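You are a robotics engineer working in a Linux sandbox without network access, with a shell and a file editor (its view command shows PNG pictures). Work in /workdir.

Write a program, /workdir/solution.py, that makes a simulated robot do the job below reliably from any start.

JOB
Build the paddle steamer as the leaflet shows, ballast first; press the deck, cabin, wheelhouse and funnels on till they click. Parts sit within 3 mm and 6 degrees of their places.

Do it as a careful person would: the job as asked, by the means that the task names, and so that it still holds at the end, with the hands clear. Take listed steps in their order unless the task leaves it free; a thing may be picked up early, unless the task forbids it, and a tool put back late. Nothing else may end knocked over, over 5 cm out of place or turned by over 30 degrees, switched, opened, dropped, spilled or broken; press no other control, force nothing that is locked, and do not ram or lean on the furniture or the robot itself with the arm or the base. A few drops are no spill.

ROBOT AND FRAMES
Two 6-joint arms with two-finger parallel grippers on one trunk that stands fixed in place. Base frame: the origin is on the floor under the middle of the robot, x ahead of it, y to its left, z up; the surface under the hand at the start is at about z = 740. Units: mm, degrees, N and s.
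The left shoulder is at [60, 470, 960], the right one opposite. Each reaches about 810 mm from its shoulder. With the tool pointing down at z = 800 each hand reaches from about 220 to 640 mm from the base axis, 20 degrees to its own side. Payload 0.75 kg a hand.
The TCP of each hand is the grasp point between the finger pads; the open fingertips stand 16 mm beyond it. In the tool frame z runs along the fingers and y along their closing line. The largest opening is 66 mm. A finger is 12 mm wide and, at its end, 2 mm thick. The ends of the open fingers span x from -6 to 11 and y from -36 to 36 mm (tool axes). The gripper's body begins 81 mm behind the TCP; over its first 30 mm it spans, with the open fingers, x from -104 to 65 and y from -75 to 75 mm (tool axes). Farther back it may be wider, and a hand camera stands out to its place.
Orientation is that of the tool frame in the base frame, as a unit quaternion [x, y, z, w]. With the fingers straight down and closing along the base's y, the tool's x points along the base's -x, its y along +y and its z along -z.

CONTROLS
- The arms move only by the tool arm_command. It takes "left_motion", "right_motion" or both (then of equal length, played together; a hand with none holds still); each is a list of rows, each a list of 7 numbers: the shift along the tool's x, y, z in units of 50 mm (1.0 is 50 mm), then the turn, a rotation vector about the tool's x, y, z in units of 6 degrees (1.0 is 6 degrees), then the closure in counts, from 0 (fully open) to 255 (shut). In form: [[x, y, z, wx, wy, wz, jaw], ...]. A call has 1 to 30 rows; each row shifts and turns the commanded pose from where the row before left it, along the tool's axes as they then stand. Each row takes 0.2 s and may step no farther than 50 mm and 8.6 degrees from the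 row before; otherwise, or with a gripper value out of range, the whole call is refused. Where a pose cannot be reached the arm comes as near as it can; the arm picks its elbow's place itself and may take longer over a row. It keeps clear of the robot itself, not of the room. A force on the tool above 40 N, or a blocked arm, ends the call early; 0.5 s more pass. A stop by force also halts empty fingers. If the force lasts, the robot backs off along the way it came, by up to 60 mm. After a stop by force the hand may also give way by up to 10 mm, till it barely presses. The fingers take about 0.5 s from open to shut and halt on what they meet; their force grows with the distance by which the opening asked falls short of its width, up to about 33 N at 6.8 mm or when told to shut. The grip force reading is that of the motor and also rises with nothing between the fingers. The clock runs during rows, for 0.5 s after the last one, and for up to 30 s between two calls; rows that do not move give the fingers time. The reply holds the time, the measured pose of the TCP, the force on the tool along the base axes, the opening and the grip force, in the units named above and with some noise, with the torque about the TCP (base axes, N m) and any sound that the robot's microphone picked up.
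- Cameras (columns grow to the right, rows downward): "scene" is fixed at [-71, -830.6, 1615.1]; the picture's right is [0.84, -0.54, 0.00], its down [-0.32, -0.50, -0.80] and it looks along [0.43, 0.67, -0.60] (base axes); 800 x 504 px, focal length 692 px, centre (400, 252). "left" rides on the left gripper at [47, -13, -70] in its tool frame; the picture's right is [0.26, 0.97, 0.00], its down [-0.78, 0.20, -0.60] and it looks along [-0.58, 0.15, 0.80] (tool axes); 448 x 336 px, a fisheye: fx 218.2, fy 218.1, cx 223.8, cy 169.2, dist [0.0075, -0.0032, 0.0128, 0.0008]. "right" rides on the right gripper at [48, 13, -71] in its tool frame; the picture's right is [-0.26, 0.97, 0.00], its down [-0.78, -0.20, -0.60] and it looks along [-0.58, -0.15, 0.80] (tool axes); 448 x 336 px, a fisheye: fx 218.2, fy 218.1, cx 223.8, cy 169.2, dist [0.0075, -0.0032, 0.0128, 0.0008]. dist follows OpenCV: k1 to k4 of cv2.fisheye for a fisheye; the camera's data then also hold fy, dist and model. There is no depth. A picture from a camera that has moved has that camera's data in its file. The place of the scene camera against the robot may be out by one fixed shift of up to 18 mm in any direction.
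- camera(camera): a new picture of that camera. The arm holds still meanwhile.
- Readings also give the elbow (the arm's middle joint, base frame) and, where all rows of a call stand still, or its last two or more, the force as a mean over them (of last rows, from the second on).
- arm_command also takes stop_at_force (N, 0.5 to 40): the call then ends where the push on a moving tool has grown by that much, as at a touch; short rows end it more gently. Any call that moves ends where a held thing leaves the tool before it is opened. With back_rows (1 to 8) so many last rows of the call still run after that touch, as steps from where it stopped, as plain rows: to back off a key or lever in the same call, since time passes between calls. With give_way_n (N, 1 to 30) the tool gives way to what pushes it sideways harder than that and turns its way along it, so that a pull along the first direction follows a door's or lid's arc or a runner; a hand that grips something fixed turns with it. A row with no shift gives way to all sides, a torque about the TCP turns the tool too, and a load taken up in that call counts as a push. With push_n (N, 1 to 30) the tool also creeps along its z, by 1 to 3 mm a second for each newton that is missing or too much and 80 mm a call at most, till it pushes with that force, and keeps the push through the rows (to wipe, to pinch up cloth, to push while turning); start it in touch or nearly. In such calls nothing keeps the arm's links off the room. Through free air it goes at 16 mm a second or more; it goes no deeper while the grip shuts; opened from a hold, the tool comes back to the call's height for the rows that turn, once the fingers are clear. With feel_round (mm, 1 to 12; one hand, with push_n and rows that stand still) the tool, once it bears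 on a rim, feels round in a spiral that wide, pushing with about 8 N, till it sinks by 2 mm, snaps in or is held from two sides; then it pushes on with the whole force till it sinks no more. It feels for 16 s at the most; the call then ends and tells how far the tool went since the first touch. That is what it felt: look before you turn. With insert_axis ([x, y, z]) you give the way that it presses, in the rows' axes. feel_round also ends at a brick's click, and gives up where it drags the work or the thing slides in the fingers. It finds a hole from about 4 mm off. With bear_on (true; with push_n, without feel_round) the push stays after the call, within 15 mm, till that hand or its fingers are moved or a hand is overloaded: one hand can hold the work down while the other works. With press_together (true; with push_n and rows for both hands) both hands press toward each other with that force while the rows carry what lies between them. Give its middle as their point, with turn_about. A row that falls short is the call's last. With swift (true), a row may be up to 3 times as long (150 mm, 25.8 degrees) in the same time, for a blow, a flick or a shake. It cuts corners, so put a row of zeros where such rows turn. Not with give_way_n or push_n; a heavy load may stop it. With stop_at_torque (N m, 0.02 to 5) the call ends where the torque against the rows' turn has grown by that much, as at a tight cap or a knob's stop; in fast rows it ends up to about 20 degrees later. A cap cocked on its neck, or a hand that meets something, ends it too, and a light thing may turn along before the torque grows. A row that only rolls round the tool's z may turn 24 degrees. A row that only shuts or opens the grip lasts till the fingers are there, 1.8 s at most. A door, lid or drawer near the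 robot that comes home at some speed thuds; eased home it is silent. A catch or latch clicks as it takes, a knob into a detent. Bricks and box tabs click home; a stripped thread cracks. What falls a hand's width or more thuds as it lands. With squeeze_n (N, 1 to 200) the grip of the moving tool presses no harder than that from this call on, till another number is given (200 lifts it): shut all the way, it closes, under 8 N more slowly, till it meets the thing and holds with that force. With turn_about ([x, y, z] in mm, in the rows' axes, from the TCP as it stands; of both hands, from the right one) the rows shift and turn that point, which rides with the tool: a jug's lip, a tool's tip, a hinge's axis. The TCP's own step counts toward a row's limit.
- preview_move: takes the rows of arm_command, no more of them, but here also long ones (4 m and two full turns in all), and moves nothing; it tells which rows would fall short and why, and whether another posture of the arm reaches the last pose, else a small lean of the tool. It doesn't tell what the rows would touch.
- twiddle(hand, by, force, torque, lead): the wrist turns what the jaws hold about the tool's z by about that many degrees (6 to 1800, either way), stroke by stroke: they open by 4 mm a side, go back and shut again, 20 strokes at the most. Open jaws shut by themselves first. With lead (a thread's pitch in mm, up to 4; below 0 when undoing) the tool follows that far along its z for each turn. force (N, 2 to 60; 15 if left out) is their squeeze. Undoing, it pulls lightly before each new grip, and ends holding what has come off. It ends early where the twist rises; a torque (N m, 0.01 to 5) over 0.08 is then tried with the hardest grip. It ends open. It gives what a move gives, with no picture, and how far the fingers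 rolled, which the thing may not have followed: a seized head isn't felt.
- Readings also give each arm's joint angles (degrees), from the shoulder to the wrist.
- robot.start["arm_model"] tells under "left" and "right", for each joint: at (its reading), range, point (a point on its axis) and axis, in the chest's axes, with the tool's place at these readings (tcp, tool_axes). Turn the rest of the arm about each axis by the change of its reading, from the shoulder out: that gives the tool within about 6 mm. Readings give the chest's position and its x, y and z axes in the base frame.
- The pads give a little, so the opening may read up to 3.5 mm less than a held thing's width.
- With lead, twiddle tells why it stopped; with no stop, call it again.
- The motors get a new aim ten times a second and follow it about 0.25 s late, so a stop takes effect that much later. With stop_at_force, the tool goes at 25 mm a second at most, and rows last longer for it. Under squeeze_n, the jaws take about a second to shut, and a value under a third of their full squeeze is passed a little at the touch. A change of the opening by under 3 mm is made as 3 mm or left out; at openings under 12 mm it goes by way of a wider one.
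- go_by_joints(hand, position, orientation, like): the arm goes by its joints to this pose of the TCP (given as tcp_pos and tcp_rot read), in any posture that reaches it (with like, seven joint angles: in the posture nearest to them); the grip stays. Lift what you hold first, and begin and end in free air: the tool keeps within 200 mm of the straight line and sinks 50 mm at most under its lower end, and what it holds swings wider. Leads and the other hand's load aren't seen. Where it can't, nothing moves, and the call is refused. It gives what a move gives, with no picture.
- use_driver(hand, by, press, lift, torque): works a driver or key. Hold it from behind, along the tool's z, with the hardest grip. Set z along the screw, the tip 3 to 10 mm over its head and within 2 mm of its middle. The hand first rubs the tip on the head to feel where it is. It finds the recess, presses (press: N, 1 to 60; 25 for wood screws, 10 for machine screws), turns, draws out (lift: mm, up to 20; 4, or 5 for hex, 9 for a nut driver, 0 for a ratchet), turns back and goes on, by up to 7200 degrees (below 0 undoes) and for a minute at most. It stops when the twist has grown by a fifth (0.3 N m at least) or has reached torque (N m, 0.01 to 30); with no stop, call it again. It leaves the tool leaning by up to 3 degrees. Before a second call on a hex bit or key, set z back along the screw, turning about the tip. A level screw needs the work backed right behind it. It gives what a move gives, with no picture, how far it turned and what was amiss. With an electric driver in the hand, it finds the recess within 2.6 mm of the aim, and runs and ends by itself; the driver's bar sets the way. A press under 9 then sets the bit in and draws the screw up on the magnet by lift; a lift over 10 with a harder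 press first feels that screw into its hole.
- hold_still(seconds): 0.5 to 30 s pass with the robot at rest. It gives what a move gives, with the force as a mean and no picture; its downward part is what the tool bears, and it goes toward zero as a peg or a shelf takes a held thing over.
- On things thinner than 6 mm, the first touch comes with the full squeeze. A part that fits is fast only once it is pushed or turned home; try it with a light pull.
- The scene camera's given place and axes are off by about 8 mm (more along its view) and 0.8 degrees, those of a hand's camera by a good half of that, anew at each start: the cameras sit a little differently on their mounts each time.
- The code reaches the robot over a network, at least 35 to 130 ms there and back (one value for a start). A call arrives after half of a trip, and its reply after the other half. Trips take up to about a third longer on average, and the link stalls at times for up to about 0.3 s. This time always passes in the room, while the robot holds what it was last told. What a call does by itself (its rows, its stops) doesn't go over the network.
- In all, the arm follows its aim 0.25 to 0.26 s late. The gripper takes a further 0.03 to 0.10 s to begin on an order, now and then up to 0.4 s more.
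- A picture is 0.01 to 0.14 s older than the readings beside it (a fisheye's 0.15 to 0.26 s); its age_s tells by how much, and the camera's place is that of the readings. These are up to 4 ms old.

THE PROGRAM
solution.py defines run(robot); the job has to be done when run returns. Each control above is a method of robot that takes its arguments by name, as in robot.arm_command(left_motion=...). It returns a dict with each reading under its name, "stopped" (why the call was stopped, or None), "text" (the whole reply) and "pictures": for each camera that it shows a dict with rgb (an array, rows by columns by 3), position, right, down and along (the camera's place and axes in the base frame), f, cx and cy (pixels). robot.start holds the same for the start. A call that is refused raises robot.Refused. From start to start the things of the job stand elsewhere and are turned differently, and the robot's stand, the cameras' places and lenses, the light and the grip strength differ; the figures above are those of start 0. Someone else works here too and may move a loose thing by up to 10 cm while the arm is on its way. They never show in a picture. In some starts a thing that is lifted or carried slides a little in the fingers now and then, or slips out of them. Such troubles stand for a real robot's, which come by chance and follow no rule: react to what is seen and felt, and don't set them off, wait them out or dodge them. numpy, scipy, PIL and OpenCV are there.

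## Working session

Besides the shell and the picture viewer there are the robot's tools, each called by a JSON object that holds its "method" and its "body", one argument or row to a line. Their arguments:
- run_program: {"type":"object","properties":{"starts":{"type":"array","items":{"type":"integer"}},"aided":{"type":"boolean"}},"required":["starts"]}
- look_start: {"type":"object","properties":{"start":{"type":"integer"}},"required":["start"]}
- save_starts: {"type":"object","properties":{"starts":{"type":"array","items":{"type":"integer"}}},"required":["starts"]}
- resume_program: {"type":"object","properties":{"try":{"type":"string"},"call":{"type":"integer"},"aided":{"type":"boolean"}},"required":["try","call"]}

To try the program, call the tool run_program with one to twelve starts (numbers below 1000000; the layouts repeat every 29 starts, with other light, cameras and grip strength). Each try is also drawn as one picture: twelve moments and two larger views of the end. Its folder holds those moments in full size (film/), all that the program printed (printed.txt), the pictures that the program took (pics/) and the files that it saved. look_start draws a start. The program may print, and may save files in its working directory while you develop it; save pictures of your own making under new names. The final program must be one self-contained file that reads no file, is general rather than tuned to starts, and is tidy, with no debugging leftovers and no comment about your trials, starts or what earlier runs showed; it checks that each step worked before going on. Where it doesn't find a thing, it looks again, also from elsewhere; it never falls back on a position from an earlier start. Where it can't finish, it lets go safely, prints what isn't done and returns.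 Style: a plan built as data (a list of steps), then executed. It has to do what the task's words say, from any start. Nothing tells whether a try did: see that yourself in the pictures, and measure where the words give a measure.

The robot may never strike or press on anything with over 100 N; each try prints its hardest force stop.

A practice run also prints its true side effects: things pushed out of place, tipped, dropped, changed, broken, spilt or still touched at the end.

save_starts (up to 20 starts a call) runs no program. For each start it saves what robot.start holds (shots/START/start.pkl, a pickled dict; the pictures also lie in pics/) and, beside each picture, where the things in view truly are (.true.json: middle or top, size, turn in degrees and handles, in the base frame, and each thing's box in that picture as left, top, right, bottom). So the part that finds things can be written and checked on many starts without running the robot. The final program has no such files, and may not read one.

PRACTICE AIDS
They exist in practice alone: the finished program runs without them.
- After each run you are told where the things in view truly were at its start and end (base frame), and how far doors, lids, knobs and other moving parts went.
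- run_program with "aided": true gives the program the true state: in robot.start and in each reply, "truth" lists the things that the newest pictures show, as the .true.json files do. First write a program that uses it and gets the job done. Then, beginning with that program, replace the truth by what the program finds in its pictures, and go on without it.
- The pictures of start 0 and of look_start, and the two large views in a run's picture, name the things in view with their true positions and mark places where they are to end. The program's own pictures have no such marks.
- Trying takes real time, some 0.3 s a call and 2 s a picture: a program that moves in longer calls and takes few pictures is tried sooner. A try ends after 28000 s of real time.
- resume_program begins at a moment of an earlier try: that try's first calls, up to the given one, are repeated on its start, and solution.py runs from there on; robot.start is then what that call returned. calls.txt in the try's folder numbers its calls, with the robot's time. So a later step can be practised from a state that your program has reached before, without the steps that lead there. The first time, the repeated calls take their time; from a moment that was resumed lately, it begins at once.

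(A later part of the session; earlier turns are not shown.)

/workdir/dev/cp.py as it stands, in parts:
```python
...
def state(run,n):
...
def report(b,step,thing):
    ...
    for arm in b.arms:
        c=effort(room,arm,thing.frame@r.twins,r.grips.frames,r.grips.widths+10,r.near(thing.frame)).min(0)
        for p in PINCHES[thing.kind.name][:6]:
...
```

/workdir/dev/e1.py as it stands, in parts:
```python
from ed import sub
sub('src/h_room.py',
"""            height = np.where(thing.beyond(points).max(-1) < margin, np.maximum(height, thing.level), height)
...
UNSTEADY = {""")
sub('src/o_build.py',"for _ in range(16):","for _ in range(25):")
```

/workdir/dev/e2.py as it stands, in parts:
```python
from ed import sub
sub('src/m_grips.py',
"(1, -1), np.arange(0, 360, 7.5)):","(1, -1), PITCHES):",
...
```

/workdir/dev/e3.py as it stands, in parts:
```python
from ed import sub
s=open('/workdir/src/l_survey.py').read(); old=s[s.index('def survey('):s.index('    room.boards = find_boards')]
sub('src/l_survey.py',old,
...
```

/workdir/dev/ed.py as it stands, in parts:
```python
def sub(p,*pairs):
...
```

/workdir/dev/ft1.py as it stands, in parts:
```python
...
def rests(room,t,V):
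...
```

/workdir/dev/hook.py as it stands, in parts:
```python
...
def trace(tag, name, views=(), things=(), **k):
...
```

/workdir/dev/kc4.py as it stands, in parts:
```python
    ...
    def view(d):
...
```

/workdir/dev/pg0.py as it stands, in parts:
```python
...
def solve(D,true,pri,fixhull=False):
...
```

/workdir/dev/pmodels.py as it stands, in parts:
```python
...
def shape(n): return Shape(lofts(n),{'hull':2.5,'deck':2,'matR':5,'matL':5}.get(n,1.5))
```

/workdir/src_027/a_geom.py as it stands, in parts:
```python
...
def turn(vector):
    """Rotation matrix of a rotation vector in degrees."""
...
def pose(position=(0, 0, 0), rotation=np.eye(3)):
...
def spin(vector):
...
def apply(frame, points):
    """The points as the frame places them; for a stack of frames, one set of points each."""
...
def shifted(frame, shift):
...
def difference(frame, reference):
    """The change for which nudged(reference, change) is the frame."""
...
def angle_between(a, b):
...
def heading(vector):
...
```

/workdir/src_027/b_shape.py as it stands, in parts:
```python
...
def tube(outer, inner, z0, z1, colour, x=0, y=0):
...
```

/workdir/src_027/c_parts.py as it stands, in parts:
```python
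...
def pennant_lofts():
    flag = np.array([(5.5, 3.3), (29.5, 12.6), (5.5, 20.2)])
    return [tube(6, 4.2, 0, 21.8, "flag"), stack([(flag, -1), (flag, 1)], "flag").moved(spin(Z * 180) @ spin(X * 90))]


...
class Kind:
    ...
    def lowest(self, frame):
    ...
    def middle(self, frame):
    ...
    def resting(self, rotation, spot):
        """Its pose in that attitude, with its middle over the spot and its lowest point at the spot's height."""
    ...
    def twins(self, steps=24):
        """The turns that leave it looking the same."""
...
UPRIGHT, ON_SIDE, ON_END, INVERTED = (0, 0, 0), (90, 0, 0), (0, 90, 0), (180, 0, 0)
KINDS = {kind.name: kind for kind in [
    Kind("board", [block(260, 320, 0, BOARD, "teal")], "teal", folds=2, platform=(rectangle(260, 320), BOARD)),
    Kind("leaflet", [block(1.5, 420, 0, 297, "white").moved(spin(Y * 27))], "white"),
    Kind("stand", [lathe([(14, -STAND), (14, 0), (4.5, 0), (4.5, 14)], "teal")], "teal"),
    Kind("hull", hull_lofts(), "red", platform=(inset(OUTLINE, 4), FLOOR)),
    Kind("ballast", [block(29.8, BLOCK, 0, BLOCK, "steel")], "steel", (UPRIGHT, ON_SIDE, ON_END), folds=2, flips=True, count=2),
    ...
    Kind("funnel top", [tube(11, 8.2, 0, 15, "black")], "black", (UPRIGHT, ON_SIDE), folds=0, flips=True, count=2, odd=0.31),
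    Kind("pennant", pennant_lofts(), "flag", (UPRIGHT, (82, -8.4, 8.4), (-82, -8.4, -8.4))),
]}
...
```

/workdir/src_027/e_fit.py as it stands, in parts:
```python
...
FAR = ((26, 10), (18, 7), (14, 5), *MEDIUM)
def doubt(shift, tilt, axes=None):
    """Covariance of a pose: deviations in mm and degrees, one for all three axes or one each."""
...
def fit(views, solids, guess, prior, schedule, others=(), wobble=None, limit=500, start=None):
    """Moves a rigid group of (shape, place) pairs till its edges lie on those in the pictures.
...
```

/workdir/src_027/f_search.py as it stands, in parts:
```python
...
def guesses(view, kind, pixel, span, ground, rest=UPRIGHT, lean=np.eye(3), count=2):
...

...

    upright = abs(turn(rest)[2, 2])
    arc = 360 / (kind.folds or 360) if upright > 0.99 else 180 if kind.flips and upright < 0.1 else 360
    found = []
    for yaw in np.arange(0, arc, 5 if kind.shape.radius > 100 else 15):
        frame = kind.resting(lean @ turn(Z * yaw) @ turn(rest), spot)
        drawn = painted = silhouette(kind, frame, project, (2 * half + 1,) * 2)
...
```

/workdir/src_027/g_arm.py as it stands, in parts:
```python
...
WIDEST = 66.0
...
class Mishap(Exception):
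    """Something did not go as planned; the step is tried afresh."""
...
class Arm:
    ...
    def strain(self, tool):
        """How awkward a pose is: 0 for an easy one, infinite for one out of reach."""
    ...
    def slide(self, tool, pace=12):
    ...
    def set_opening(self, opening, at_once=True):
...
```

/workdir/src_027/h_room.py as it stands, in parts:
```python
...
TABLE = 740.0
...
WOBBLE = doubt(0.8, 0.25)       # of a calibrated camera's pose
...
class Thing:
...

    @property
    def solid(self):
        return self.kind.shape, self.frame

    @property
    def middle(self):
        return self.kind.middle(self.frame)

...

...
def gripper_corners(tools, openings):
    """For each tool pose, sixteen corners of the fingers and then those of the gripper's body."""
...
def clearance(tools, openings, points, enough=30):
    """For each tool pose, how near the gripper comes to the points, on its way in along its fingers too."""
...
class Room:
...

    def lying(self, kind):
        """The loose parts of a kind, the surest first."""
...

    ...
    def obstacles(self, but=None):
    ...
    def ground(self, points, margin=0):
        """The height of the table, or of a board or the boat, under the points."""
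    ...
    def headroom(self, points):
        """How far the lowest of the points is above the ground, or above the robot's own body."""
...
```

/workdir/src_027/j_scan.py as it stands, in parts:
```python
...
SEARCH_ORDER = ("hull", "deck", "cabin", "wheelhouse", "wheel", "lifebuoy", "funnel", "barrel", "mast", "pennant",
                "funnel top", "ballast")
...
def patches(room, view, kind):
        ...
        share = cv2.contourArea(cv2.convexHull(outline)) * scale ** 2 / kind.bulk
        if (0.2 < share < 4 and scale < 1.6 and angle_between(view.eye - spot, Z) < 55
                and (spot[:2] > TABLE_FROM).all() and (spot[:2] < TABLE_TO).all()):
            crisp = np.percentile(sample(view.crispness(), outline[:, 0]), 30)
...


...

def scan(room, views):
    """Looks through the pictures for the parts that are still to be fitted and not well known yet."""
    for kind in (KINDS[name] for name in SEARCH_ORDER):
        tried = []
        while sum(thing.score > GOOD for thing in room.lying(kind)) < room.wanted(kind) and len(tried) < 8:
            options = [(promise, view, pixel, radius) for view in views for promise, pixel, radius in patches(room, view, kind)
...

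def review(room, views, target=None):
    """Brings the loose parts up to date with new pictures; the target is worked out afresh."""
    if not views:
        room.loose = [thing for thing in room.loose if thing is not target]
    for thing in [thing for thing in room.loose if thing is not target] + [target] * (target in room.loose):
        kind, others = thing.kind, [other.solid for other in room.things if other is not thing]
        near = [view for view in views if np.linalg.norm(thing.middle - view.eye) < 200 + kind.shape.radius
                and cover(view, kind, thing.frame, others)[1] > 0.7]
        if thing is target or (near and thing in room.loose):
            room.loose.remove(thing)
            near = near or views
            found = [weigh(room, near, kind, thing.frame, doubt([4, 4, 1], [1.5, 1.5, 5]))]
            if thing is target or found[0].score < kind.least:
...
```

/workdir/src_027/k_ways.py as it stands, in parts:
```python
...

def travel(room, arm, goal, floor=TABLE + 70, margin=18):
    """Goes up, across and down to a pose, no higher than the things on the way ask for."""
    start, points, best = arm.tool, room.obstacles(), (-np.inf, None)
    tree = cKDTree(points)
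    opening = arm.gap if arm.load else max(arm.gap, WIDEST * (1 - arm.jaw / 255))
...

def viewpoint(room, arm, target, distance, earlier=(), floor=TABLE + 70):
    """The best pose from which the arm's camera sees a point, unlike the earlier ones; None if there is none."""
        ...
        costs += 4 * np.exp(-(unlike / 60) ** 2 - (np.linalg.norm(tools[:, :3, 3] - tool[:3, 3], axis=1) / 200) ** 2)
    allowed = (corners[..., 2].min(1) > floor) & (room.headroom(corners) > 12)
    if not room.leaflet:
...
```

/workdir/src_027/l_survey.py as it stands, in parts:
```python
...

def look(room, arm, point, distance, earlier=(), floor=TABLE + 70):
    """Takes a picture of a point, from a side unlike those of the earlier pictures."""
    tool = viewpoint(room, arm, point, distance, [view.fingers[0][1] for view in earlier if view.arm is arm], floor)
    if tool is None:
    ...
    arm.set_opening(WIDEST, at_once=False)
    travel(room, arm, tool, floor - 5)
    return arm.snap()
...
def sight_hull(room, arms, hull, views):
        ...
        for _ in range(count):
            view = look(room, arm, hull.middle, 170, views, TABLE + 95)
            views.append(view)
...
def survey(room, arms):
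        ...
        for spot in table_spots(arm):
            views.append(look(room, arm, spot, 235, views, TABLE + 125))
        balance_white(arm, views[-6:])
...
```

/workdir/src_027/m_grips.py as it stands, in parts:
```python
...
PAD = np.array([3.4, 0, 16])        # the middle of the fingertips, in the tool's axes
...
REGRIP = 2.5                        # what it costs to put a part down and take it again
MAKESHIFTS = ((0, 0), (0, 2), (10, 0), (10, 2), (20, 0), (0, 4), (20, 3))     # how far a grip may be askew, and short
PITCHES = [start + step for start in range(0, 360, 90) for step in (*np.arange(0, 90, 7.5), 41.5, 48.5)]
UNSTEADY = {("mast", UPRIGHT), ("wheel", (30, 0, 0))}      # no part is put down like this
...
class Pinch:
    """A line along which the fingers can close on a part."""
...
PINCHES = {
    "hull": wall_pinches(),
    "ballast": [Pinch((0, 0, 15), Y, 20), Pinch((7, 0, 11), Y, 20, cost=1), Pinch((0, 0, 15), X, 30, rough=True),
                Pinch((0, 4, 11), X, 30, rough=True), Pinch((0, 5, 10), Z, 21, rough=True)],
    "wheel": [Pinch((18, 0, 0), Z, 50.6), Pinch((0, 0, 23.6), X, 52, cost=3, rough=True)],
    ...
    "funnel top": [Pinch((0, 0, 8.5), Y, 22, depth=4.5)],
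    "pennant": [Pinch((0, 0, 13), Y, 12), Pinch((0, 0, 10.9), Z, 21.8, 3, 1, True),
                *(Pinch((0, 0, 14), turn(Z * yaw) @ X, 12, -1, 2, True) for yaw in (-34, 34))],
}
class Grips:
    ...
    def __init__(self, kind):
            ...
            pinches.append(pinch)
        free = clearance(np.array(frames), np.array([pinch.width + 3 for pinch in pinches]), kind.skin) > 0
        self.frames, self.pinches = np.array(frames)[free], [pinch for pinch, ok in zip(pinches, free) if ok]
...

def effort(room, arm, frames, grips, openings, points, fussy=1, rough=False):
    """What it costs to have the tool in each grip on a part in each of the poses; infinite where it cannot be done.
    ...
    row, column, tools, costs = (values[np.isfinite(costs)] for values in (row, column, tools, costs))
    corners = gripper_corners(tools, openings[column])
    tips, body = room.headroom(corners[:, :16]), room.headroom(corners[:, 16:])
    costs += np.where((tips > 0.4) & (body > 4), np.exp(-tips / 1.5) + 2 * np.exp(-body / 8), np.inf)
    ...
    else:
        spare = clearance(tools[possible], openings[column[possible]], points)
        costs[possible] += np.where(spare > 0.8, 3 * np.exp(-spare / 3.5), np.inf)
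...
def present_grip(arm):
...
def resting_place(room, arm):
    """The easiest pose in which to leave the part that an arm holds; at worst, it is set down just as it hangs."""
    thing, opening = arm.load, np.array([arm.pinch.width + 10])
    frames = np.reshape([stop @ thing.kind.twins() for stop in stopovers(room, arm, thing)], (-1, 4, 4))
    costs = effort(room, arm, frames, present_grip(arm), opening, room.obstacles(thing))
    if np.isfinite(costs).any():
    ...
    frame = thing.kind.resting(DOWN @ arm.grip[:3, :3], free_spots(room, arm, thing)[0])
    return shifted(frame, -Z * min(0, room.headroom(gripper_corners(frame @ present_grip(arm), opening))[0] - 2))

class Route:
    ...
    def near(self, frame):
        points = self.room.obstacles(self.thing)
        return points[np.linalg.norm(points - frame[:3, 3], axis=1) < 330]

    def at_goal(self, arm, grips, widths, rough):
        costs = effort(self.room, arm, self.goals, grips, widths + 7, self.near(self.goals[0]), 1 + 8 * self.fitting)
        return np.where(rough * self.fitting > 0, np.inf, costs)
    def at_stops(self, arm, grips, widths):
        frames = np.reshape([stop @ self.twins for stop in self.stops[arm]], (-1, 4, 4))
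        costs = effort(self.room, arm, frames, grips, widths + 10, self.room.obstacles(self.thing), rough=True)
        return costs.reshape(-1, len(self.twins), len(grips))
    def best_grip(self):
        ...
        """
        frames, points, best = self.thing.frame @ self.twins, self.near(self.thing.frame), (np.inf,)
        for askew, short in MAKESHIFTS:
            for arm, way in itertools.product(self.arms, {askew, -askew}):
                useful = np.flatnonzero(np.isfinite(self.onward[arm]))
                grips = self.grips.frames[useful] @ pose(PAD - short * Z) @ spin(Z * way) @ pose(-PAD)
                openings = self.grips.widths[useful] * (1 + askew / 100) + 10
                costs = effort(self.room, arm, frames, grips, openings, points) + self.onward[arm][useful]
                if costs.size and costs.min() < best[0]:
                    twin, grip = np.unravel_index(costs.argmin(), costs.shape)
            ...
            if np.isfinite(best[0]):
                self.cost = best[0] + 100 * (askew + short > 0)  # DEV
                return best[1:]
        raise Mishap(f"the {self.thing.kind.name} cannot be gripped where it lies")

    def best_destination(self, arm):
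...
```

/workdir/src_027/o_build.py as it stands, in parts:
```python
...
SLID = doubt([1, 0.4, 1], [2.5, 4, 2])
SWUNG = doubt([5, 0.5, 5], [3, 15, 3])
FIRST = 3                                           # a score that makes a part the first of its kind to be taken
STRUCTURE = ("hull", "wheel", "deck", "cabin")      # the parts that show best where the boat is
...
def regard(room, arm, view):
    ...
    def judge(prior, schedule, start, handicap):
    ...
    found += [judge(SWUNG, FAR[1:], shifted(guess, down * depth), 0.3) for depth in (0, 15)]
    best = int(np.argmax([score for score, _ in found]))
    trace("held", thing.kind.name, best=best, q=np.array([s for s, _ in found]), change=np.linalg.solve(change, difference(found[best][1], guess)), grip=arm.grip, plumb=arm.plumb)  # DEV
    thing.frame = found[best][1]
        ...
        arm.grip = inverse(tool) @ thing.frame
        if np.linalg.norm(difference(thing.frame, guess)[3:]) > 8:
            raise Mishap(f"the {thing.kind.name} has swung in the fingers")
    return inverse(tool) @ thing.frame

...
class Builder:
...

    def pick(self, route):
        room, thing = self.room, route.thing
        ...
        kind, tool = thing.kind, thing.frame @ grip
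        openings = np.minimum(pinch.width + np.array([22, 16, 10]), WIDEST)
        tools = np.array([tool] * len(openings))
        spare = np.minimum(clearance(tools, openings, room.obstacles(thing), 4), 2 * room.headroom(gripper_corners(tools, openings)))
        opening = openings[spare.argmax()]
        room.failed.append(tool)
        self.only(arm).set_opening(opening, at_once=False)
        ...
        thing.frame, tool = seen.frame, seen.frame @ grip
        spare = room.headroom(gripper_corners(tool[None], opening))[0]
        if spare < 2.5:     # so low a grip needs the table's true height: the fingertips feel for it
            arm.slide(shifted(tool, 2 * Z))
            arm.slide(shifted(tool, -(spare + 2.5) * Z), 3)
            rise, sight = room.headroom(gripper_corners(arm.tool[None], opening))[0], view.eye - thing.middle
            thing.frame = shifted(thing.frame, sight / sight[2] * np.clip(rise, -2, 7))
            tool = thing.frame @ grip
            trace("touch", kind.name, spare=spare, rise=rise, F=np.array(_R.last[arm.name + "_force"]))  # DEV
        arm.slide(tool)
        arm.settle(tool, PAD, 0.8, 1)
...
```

View /workdir/v/m.png

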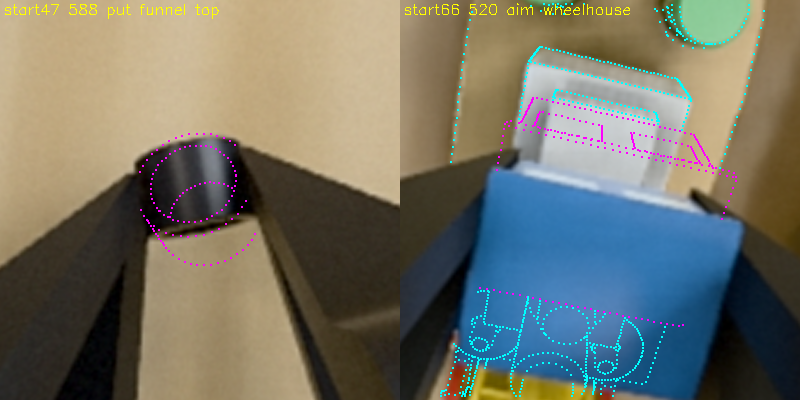

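```bash
cd /workdir/dev; export OMP_NUM_THREADS=1 OPENBLAS_NUM_THREADS=1; python - <<'E'
from ed import sub
sub('src/c_parts.py',
'''    flag = np.array([(5.5, 3.3), (29.5, 12.6), (5.5, 20.2)])
    return [tube(6, 4.2, 0, 21.8, "flag")''','''    flag = np.array([(5.5, 2.2), (29.8, 11), (5.5, 19.8)])
    return [tube(6, 4.2, 0, 22, "flag")''',
'''(UPRIGHT, (82, -8.4, 8.4), (-82, -8.4, -8.4))),''','''(UPRIGHT, (89.8, -7.5, 7.5)), flips=True),''')
sub('src/f_search.py',
'''    upright = abs(turn(rest)[2, 2])
    arc = 360 / (kind.folds or 360) if upright > 0.99 else 180 if kind.flips and upright < 0.1 else 360
    found = []
''','''    up, found = turn(rest)[2], []
    arc = 360 / np.sum(up @ kind.twins()[:, :3, :3] @ up > 0.999)     # after which it looks the same again
''')
sub('src/h_room.py',
'''    def lying(self, kind):''','''    @property
    def floor(self):
        """The height that the arms keep above on their ways; higher while the mast could stand anywhere."""
        return TABLE + (70 if any(thing.kind.name == "mast" and thing.score > 1.08 for thing in self.things) else 125)

    def lying(self, kind):''')
sub('src/k_ways.py',
'''def travel(room, arm, goal, floor=TABLE + 70, margin=18):''','''def travel(room, arm, goal, dip=0, margin=18):''',
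'''    start, points, best = arm.tool, room.obstacles(), (-np.inf, None)
''','''    start, points, floor, best = arm.tool, room.obstacles(), room.floor - dip, (-np.inf, None)
''',
'''earlier=(), floor=TABLE + 70):''','''earlier=(), dip=0):''',
'''min(1) > floor) &''','''min(1) > room.floor - dip) &''')
sub('src/l_survey.py',
'''def look(room, arm, point, distance, earlier=(), floor=TABLE + 70):''','''def look(room, arm, point, distance, earlier=(), dip=0):''',
'''if view.arm is arm], floor)''','''if view.arm is arm], dip)''',
'''travel(room, arm, tool, floor - 5)''','''travel(room, arm, tool, dip + 5)''',
'''170, views, TABLE + 95)''','''170, views, dip=30)''',
'''235, views, TABLE + 125))''','''235, views))''',
'''    scan(room, views)
''','''    scan(room, views, patience=20)
''')
sub('src/j_scan.py',
'''        if (0.2 < share < 4 and scale < 1.6 and angle_between(view.eye - spot, Z) < 55
''','''        if (0.2 / slack ** 3 < share < 4 and scale < 1.6 * slack and angle_between(view.eye - spot, Z) < 55 * slack
''',
'''    found = []
    for outline in cv2.findContours(mask, cv2.RETR_EXTERNAL, cv2.CHAIN_APPROX_NONE)[0]:
''','''    found, slack = [], 1.25 if kind.name == "mast" else 1       # a standing mast is slight from above, and shows from afar
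    for outline in cv2.findContours(mask, cv2.RETR_EXTERNAL, cv2.CHAIN_APPROX_NONE)[0]:
''',
'''def scan(room, views):''','''def scan(room, views, patience=8):''',
'''len(tried) < 8:''','''len(tried) < patience:''',
'''    if not views:
        room.loose = [thing for thing in room.loose if thing is not target]
''','''    if not views:
        room.loose = [thing for thing in room.loose if thing is not target]
        return
    for board in room.boards:
        found = fit(views, [(board.kind.shape, pose())], board.frame, doubt([6, 6, 0.01], [0.001, 0.001, 1.5]), FAR[1:],
                    [thing.solid for thing in room.things], WOBBLE, 200)
        trace("board", "", q=found.quality, length=found.length, moved=difference(found.frame, board.frame))  # DEV
        if found.quality > 0.55 and found.length > 200:
            board.frame = found.frame
''',
'''    """Brings the loose parts up to date''','''    """Brings the boards and the loose parts up to date''')
sub('src/m_grips.py',
'''MAKESHIFTS = ((0, 0), (0, 2), (10, 0), (10, 2), (20, 0), (0, 4), (20, 3))     # how far a grip may be askew, and short
''','''# How far a grip may be askew and short, and by how much the fingers open wider than the part; the best ways first.
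MAKESHIFTS = ((0, 0, 10), (0, 1.5, 10), (0, 0, 5), (10, 0, 12), (0, 1.5, 5), (10, 2, 12), (20, 0, 15), (0, 4, 10), (20, 3, 15))
SNUG = 3                            # the fingers narrow to this much over a part's width as they come down to the table
''',
'''Pinch((0, 0, 10.9), Z, 21.8, 3, 1, True),
                *(Pinch((0, 0, 14), turn(Z * yaw) @ X, 12, -1, 2, True) for yaw in (-34, 34))],''',
'''Pinch((0, 0, 11), Z, 22, 3, 1, True),
                *(Pinch((0, 0, 13), turn(Z * yaw) @ X, 12, -1.55, 2, True) for yaw in (-30, 30))],''',
'''[pinch.width + 3 for pinch in pinches]''','''[pinch.width + SNUG for pinch in pinches]''',
'''def effort(room, arm, frames, grips, openings, points, fussy=1, rough=False):''','''def effort(room, arm, frames, grips, widths, points, wider=10, fussy=1, rough=False):''',
'''    corners = gripper_corners(tools, openings[column])
''','''    corners = gripper_corners(tools, widths[column] + SNUG)
''',
'''clearance(tools[possible], openings[column[possible]], points)''','''clearance(tools[possible], widths[column[possible]] + wider, points)''',
'''    thing, opening = arm.load, np.array([arm.pinch.width + 10])
''','''    thing, width = arm.load, np.array([arm.pinch.width])
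''',
'''present_grip(arm), opening, room.obstacles(thing))''','''present_grip(arm), width, room.obstacles(thing))''',
'''frame @ present_grip(arm), opening))[0]''','''frame @ present_grip(arm), width + 10))[0]''',
'''        points = self.room.obstacles(self.thing)
        return points[''','''        """Points on the things round a pose, and on the boards' edges."""
        points = np.vstack([self.room.obstacles(self.thing), *(apply(board.frame, board.kind.shape.points) for board in self.room.boards)])
        return points[''',
'''grips, widths + 7, self.near(self.goals[0]), 1 + 8''','''grips, widths, self.near(self.goals[0]), 7, 1 + 8''',
'''grips, widths + 10, self.room.obstacles''','''grips, widths, self.room.obstacles''',
'''        frames, points, best = self.thing.frame @ self.twins, self.near(self.thing.frame), (np.inf,)
        for askew, short in MAKESHIFTS:
''','''        frames, points, best = self.thing.frame @ self.twins, self.near(self.thing.frame), (np.inf,)
        for askew, short, wider in MAKESHIFTS:
''',
'''                openings = self.grips.widths[useful] * (1 + askew / 100) + 10
                costs = effort(self.room, arm, frames, grips, openings, points) + self.onward[arm][useful]
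''','''                costs = effort(self.room, arm, frames, grips, self.grips.widths[useful], points, wider) + self.onward[arm][useful]
''',
'''                return best[1:]
''','''                return best[1:]
            frames = self.thing.frame @ self.thing.kind.twins(72)
''',
'''100 * (askew + short > 0)''','''100 * MAKESHIFTS.index((askew, short, wider))''')
sub('src/o_build.py',
'''SWUNG = doubt([5, 0.5, 5], [3, 15, 3])
''','''SWUNG = doubt([7, 0.5, 7], [3, 15, 3])
''',
'''    best = int(np.argmax([score for score, _ in found]))
''','''    if max(score for score, _ in found) < 1:
        found += [judge(SWUNG, FAR[1:], shifted(guess, tool[:3, :3] @ way * 14), 0.35) for way in (X, -X, Z, -Z)]
    best = int(np.argmax([score for score, _ in found]))
''',
'''        if np.linalg.norm(difference(thing.frame, guess)[3:]) > 8:
            raise Mishap(f"the {thing.kind.name} has swung in the fingers")
''','''        shift, swung = np.linalg.norm(np.linalg.solve(change, difference(thing.frame, guess)).reshape(2, 3), axis=1)
        if shift > 5 or swung > 8:
            raise Mishap(f"the {thing.kind.name} has slid in the fingers")
''',
'''for name in SEARCH_ORDER):
            sure =''','''for name in ("mast", *SEARCH_ORDER)):
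            sure =''',
'''        openings = np.minimum(pinch.width + np.array([22, 16, 10]), WIDEST)
        tools = np.array([tool] * len(openings))
        spare = np.minimum(clearance(tools, openings, room.obstacles(thing), 4), 2 * room.headroom(gripper_corners(tools, openings)))
        opening = openings[spare.argmax()]
''','''        openings = np.minimum(pinch.width + np.array([22, 16, 10, 5]), WIDEST)
        tools = np.array([tool] * len(openings))
        spare = np.minimum(clearance(tools, openings, route.near(tool), 4), [4, 4, 4, 1])
        opening = openings[np.minimum(spare, np.maximum(2 * room.headroom(gripper_corners(tools, openings)), [0, 0, 2, 2])).argmax()]
''',
'''        spare = room.headroom(gripper_corners(tool[None], opening))[0]
        if spare < 2.5:     # so low a grip needs the table's true height: the fingertips feel for it
            arm.slide(shifted(tool, 2 * Z))
            arm.slide(shifted(tool, -(spare + 2.5) * Z), 3)
            rise, sight = room.headroom(gripper_corners(arm.tool[None], opening))[0], view.eye - thing.middle
            thing.frame = shifted(thing.frame, sight / sight[2] * np.clip(rise, -2, 7))
            tool = thing.frame @ grip
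            trace("touch", kind.name, spare=spare, rise=rise, F=np.array(_R.last[arm.name + "_force"]))  # DEV
''','''        if room.headroom(gripper_corners(tool[None], opening))[0] < 2.5:
            self.feel_ground(arm, thing, tool, view)
            tool = thing.frame @ grip
            arm.set_opening(pinch.width + SNUG, at_once=False)
''',
'''    def pick(self, route):''','''    def feel_ground(self, arm, thing, tool, view):
        """A low grip needs the table's true height. The fingertips feel for it, and the part is placed anew by that."""
        tips = gripper_corners(tool[None], arm.gap)[0, 8:16]
        touch = shifted(tool, -self.room.headroom(tips) * Z)
        arm.slide(shifted(touch, 4 * Z))
        arm.slide(shifted(touch, -2.5 * Z), 3)
        rise = apply(arm.tool, PAD)[2] - apply(touch, PAD)[2]
        afloat, sight = np.clip(thing.kind.lowest(thing.frame) - self.room.ground(thing.middle), 0, 3), view.eye - thing.middle
        thing.frame = shifted(thing.frame, sight / sight[2] * np.clip(rise - afloat, -3, 7))
        trace("touch", thing.kind.name, spare=self.room.headroom(tips), rise=rise, afloat=afloat, F=np.array(_R.last[arm.name + "_force"]))  # DEV

    def pick(self, route):''')
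E
sed -i 's/r.grips.widths+10,r.near/r.grips.widths,r.near/' cp.py
cat > q13.py <<'E'
from cp import *
for run,n in (('027_start62',483),('027_start62',505),('027_start61',725),('027_start61',747),('027_start60',507)):
    b,step=state(run,n); room=b.room; thing=room.lying(KINDS[step.kind])[0]
    if step.kind=='pennant': thing.frame=thing.kind.resting(turn(Z*heading(thing.frame[:3,0]))@turn(thing.kind.rests[1]),np.r_[thing.middle[:2],TABLE])
    t=time.time(); r=Route(room,b.arms,thing,b.fitted[step.on].frame@step.place,True)
    try:
        arm,F,g,p=r.best_grip(); tool=F@g
        print(run,n,arm.name,p,'cost %.1f tilt %.0f slope %.0f'%(r.cost,angle_between(tool[:3,2],-Z),abs(angle_between(tool[:3,1],Z)-90)),room.headroom(gripper_corners(np.array([tool]*2),p.width+np.array([3,10]))),clearance(np.array([tool]*4),p.width+np.array([22,16,10,5]),r.near(tool),4),time.time()-t)
    except Mishap as m: print(m,time.time()-t)
E
python q13.py
```

```text
027_start62 483 right Pinch(centre=(0, 0, 22), axis=array([0., 1., 0.]), width=20, depth=2.5, cost=1, rough=False) cost 827.3 tilt 34 slope 34 [ 4.77 -4.02] [ 1.16  1.16 -0.92 -1.14] 3.37343168258667
the funnel cannot be gripped where it lies 2.897690773010254
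the pennant cannot be gripped where it lies 0.8363044261932373
027_start61 747 right Pinch(centre=(0, 0, 13), axis=array([0.87, 0.5 , 0.  ]), width=12, depth=-1.55, cost=2, rough=True) cost 808.9 tilt 48 slope 6 [4.38 4.02] [4. 4. 4. 4.] 0.8558640480041504
027_start60 507 right Pinch(centre=(0, 0, 26), axis=array([0., 1., 0.]), width=20, depth=5, cost=0, rough=False) cost 7.1 tilt 37 slope 0 [3.59 3.58] [-0.04  0.91  1.55  4.  ] 2.875175952911377
```

```bash
cd /workdir/dev; export OMP_NUM_THREADS=1 OPENBLAS_NUM_THREADS=1; cat > q14.py <<'E'
from cp import *
import core
K=KINDS['pennant']; room=Room(); F=K.resting(turn(K.rests[1]),np.array([400,-400,TABLE])); print(F)
for yaw in (24,26,28,30,32,34):
  for depth in (-1,-1.5,-2):
    core.PINCHES['pennant']=[Pinch((0,0,13),turn(Z*y)@X,12,depth,2,True) for y in (yaw,-yaw)]
    G=Grips(K); tools=F@G.frames; tilt=angle_between(tools[:,:3,2],-Z); slope=abs(angle_between(tools[:,:3,1],-Z)-90); up=angle_between(G.frames[:,:3,2],-Z)
    tips=room.headroom(gripper_corners(tools,15)[:,:16]); ok=(tilt<54)&(slope<36)&(up<54)
    print(yaw,depth,np.unique(np.c_[up,slope,tips][ok].round(1),axis=0).tolist())
E
python q14.py
cat > q15.py <<'E'
from cp import *
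for n in (483,505):
  b,step=state('027_start62',n); room=b.room; thing=room.lying(KINDS[step.kind])[0]; arm=b.arms[1]
  r=Route(room,b.arms,thing,b.fitted[step.on].frame@step.place,True); G=r.grips; frames=thing.frame@thing.kind.twins(72); pts=r.near(thing.frame); rim=np.vstack([apply(t.frame,t.kind.shape.points) for t in room.boards])
  for askew,short,wider in [(0,0,5),(0,1.5,5),(0,3,5),(10,0,8),(-10,0,8),(10,2,8),(-10,2,8),(10,4,8),(-10,4,8),(20,3,10),(-20,3,10)]:
   for p in PINCHES[thing.kind.name][1:]:
    m=np.array([q is p for q in G.pinches]); g=G.frames[m]@pose(PAD-short*Z)@spin(Z*askew)@pose(-PAD); tools=(frames[:,None]@g[None]).reshape(-1,4,4); op=p.width+wider
    tilt=angle_between(tools[:,:3,2],-Z); slope=abs(angle_between(tools[:,:3,1],-Z)-90)
    st=arm.strain(tools)+arm.strain(shifted(tools,15*Z-15*tools[:,:3,2])); c=gripper_corners(tools,p.width+3); tips,body=room.headroom(c[:,:16]),room.headroom(c[:,16:])
    ok=np.isfinite(st)&(tilt<60)&(body>0)&(tips>-2)
    if not ok.any(): continue
    R=np.c_[tilt[ok],slope[ok],st[ok],tips[ok],body[ok],clearance(tools[ok],op,pts),clearance(tools[ok],op,rim),clearance(tools[ok],op,room.leaflet[0].skin)]
    R=R[np.argsort(-np.min(R[:,[3,6,7]],1))][0]
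    print(n,askew,short,p.width,'tilt slope strain tips body spare rim leaflet',R.round(1))
E
python q15.py
```

```text
[[   0.99   -0.17    0.    411.72]
 [  -0.     -0.     -1.   -389.  ]
 [   0.17    0.99   -0.    746.01]
 [   0.      0.      0.      1.  ]]
24 -1 [[37.5, 14.4, 0.5], [41.5, 14.4, 0.7], [41.5, 14.4, 0.8], [45.0, 14.4, 1.0], [48.5, 14.4, 1.2], [48.5, 14.4, 1.3], [52.5, 14.4, 1.5], [52.5, 14.4, 1.6]]
24 -1.5 [[37.5, 14.4, 0.7], [37.5, 14.4, 0.8], [41.5, 14.4, 1.0], [41.5, 14.4, 1.1], [45.0, 14.4, 1.3], [45.0, 14.4, 1.4], [48.5, 14.4, 1.6], [52.5, 14.4, 1.9], [52.5, 14.4, 2.0]]
24 -2 [[37.5, 14.4, 1.0], [37.5, 14.4, 1.1], [41.5, 14.4, 1.4], [45.0, 14.4, 1.7], [48.5, 14.4, 1.9], [48.5, 14.4, 2.0], [52.5, 14.4, 2.3], [52.5, 14.4, 2.4]]
26 -1 [[41.5, 16.4, 0.4], [41.5, 16.4, 0.5], [45.0, 16.4, 0.7], [45.0, 16.4, 0.8], [48.5, 16.4, 0.9], [48.5, 16.4, 1.0], [52.5, 16.4, 1.2], [52.5, 16.4, 1.3]]
26 -1.5 [[41.5, 16.4, 0.8], [45.0, 16.4, 1.0], [45.0, 16.4, 1.1], [48.5, 16.4, 1.3], [48.5, 16.4, 1.4], [52.5, 16.4, 1.6], [52.5, 16.4, 1.7]]
26 -2 [[41.5, 16.4, 1.1], [45.0, 16.4, 1.4], [48.5, 16.4, 1.7], [52.5, 16.4, 2.0], [52.5, 16.4, 2.1]]
28 -1 [[41.5, 18.4, 0.2], [45.0, 18.4, 0.4], [45.0, 18.4, 0.5], [48.5, 18.4, 0.7], [52.5, 18.4, 1.0]]
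28 -1.5 [[41.5, 18.4, 0.5], [41.5, 18.4, 0.6], [45.0, 18.4, 0.7], [45.0, 18.4, 0.8], [48.5, 18.4, 1.0], [48.5, 18.4, 1.1], [52.5, 18.4, 1.3], [52.5, 18.4, 1.4]]
28 -2 [[41.5, 18.4, 0.8], [41.5, 18.4, 0.9], [45.0, 18.4, 1.1], [48.5, 18.4, 1.4], [52.5, 18.4, 1.7], [52.5, 18.4, 1.8]]
30 -1 [[41.5, 20.4, -0.1], [41.5, 20.4, -0.0], [45.0, 20.4, 0.1], [45.0, 20.4, 0.2], [48.5, 20.4, 0.4], [52.5, 20.4, 0.7]]
30 -1.5 [[41.5, 20.4, 0.2], [41.5, 20.4, 0.3], [45.0, 20.4, 0.5], [48.5, 20.4, 0.7], [48.5, 20.4, 0.8], [52.5, 20.4, 1.0], [52.5, 20.4, 1.1]]
30 -2 [[41.5, 20.4, 0.5], [41.5, 20.4, 0.6], [45.0, 20.4, 0.8], [45.0, 20.4, 0.9], [48.5, 20.4, 1.1], [52.5, 20.4, 1.4], [52.5, 20.4, 1.5]]
32 -1 [[41.5, 22.4, -0.4], [41.5, 22.4, -0.3], [45.0, 22.4, -0.1], [48.5, 22.4, 0.1], [48.5, 22.4, 0.2], [52.5, 22.4, 0.4], [52.5, 22.4, 0.5]]
32 -1.5 [[41.5, 22.4, -0.1], [41.5, 22.4, 0.0], [45.0, 22.4, 0.2], [45.0, 22.4, 0.3], [48.5, 22.4, 0.5], [52.5, 22.4, 0.8]]
32 -2 [[41.5, 22.4, 0.3], [45.0, 22.4, 0.5], [45.0, 22.4, 0.6], [48.5, 22.4, 0.8], [48.5, 22.4, 0.9], [52.5, 22.4, 1.1], [52.5, 22.4, 1.2]]
34 -1 [[41.5, 24.4, -0.6], [41.5, 24.4, -0.5], [45.0, 24.4, -0.4], [45.0, 24.4, -0.3], [48.5, 24.4, -0.1], [52.5, 24.4, 0.1], [52.5, 24.4, 0.2]]
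34 -1.5 [[41.5, 24.4, -0.3], [41.5, 24.4, -0.2], [45.0, 24.4, -0.1], [45.0, 24.4, 0.0], [48.5, 24.4, 0.2], [48.5, 24.4, 0.3], [52.5, 24.4, 0.5], [52.5, 24.4, 0.6]]
34 -2 [[41.5, 24.4, -0.0], [41.5, 24.4, 0.1], [45.0, 24.4, 0.3], [48.5, 24.4, 0.5], [48.5, 24.4, 0.6], [52.5, 24.4, 0.9]]
483 0 0 20 tilt slope strain tips body spare rim leaflet [34.4 33.9  1.6  2.4 31.6 -2.2 -2.2  7. ]
483 0 1.5 20 tilt slope strain tips body spare rim leaflet [34.4 33.9  1.6  3.6 36.6 -1.5 -1.5  6.9]
483 0 3 20 tilt slope strain tips body spare rim leaflet [34.4 33.9  1.5  4.9 37.8 -0.7 -0.7  6.9]
483 10 0 20 tilt slope strain tips body spare rim leaflet [47.7 46.5  1.  -0.6  5.3 -6.3 -0.5  9.1]
483 -10 0 20 tilt slope strain tips body spare rim leaflet [41.  29.3  1.5  1.7 11.5 -2.1 -2.1  4.7]
483 10 2 20 tilt slope strain tips body spare rim leaflet [50.2 50.   1.8  0.3 10.6 -6.1  0.2 11.4]
483 -10 2 20 tilt slope strain tips body spare rim leaflet [36.1 31.2  1.2  3.6 26.  -1.6 -1.6  4.5]
483 10 4 20 tilt slope strain tips body spare rim leaflet [50.2 50.   1.8  1.5 11.9 -5.5  0.2 11.4]
483 -10 4 20 tilt slope strain tips body spare rim leaflet [34.4 32.4  1.5  5.5 34.4 -0.8 -0.8  5.5]
483 20 3 20 tilt slope strain tips body spare rim leaflet [47.7 47.7  0.9  2.7 12.9  0.9  1.3 12.7]
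483 -20 3 20 tilt slope strain tips body spare rim leaflet [34.4 29.8  1.6  4.7 30.8 -1.  -1.   4.5]
505 0 0 20 tilt slope strain tips body spare rim leaflet [37.7 35.   1.6 -0.4 21.  -2.3 -2.3  1.5]
505 0 0 46 tilt slope strain tips body spare rim leaflet [ 46.5   0.1   1.6  -1.4   6.1 -15.5   0.2  10.1]
505 0 1.5 20 tilt slope strain tips body spare rim leaflet [37.7 35.   1.4  0.8 22.2 -2.  -2.   2.2]
505 0 1.5 46 tilt slope strain tips body spare rim leaflet [ 46.5   0.1   1.4  -0.4   7.1 -15.5   0.2  11.5]
505 0 3 20 tilt slope strain tips body spare rim leaflet [37.7 35.   1.2  2.  13.7 -1.4 -1.4  2.9]
505 0 3 46 tilt slope strain tips body spare rim leaflet [ 42.5   0.1   1.6   1.1   3.3 -41.3   1.7  11.9]
505 10 0 20 tilt slope strain tips body spare rim leaflet [37.7 37.   1.5 -0.3 25.2 -3.6 -3.6  1.4]
505 -10 0 20 tilt slope strain tips body spare rim leaflet [37.7 31.9  1.6 -0.3 18.5 -1.6 -1.6  0.4]
505 10 2 20 tilt slope strain tips body spare rim leaflet [37.7 37.   1.4  1.3 26.8 -2.7 -2.7  1.8]
505 10 2 46 tilt slope strain tips body spare rim leaflet [ 47.5   7.5   1.3   3.3   1.3 -18.5   2.7  10.3]
505 -10 2 20 tilt slope strain tips body spare rim leaflet [37.7 31.9  1.4  1.3 20.1 -1.1 -1.1  0.8]
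505 10 4 20 tilt slope strain tips body spare rim leaflet [37.7 37.   1.2  2.9 28.4 -1.8 -1.8  2.2]
505 10 4 46 tilt slope strain tips body spare rim leaflet [ 45.    7.2   1.5   4.8   7.5 -13.8   3.9  11.5]
505 -10 4 20 tilt slope strain tips body spare rim leaflet [37.7 31.9  1.3  2.8 21.6 -0.8 -0.8  1.2]
505 -10 4 46 tilt slope strain tips body spare rim leaflet [43.5  6.7  1.7 -1.4 10.4 -4.   2.6 14.3]
505 20 3 20 tilt slope strain tips body spare rim leaflet [48.4 47.3  1.3 -0.9  5.  -5.6 -1.6  3.7]
505 20 3 46 tilt slope strain tips body spare rim leaflet [ 45.   14.1   1.6   2.6   4.2 -12.7   6.4  10.5]
505 -20 3 20 tilt slope strain tips body spare rim leaflet [37.7 27.9  1.4  2.4 18.6  0.1  0.1  0.3]
```

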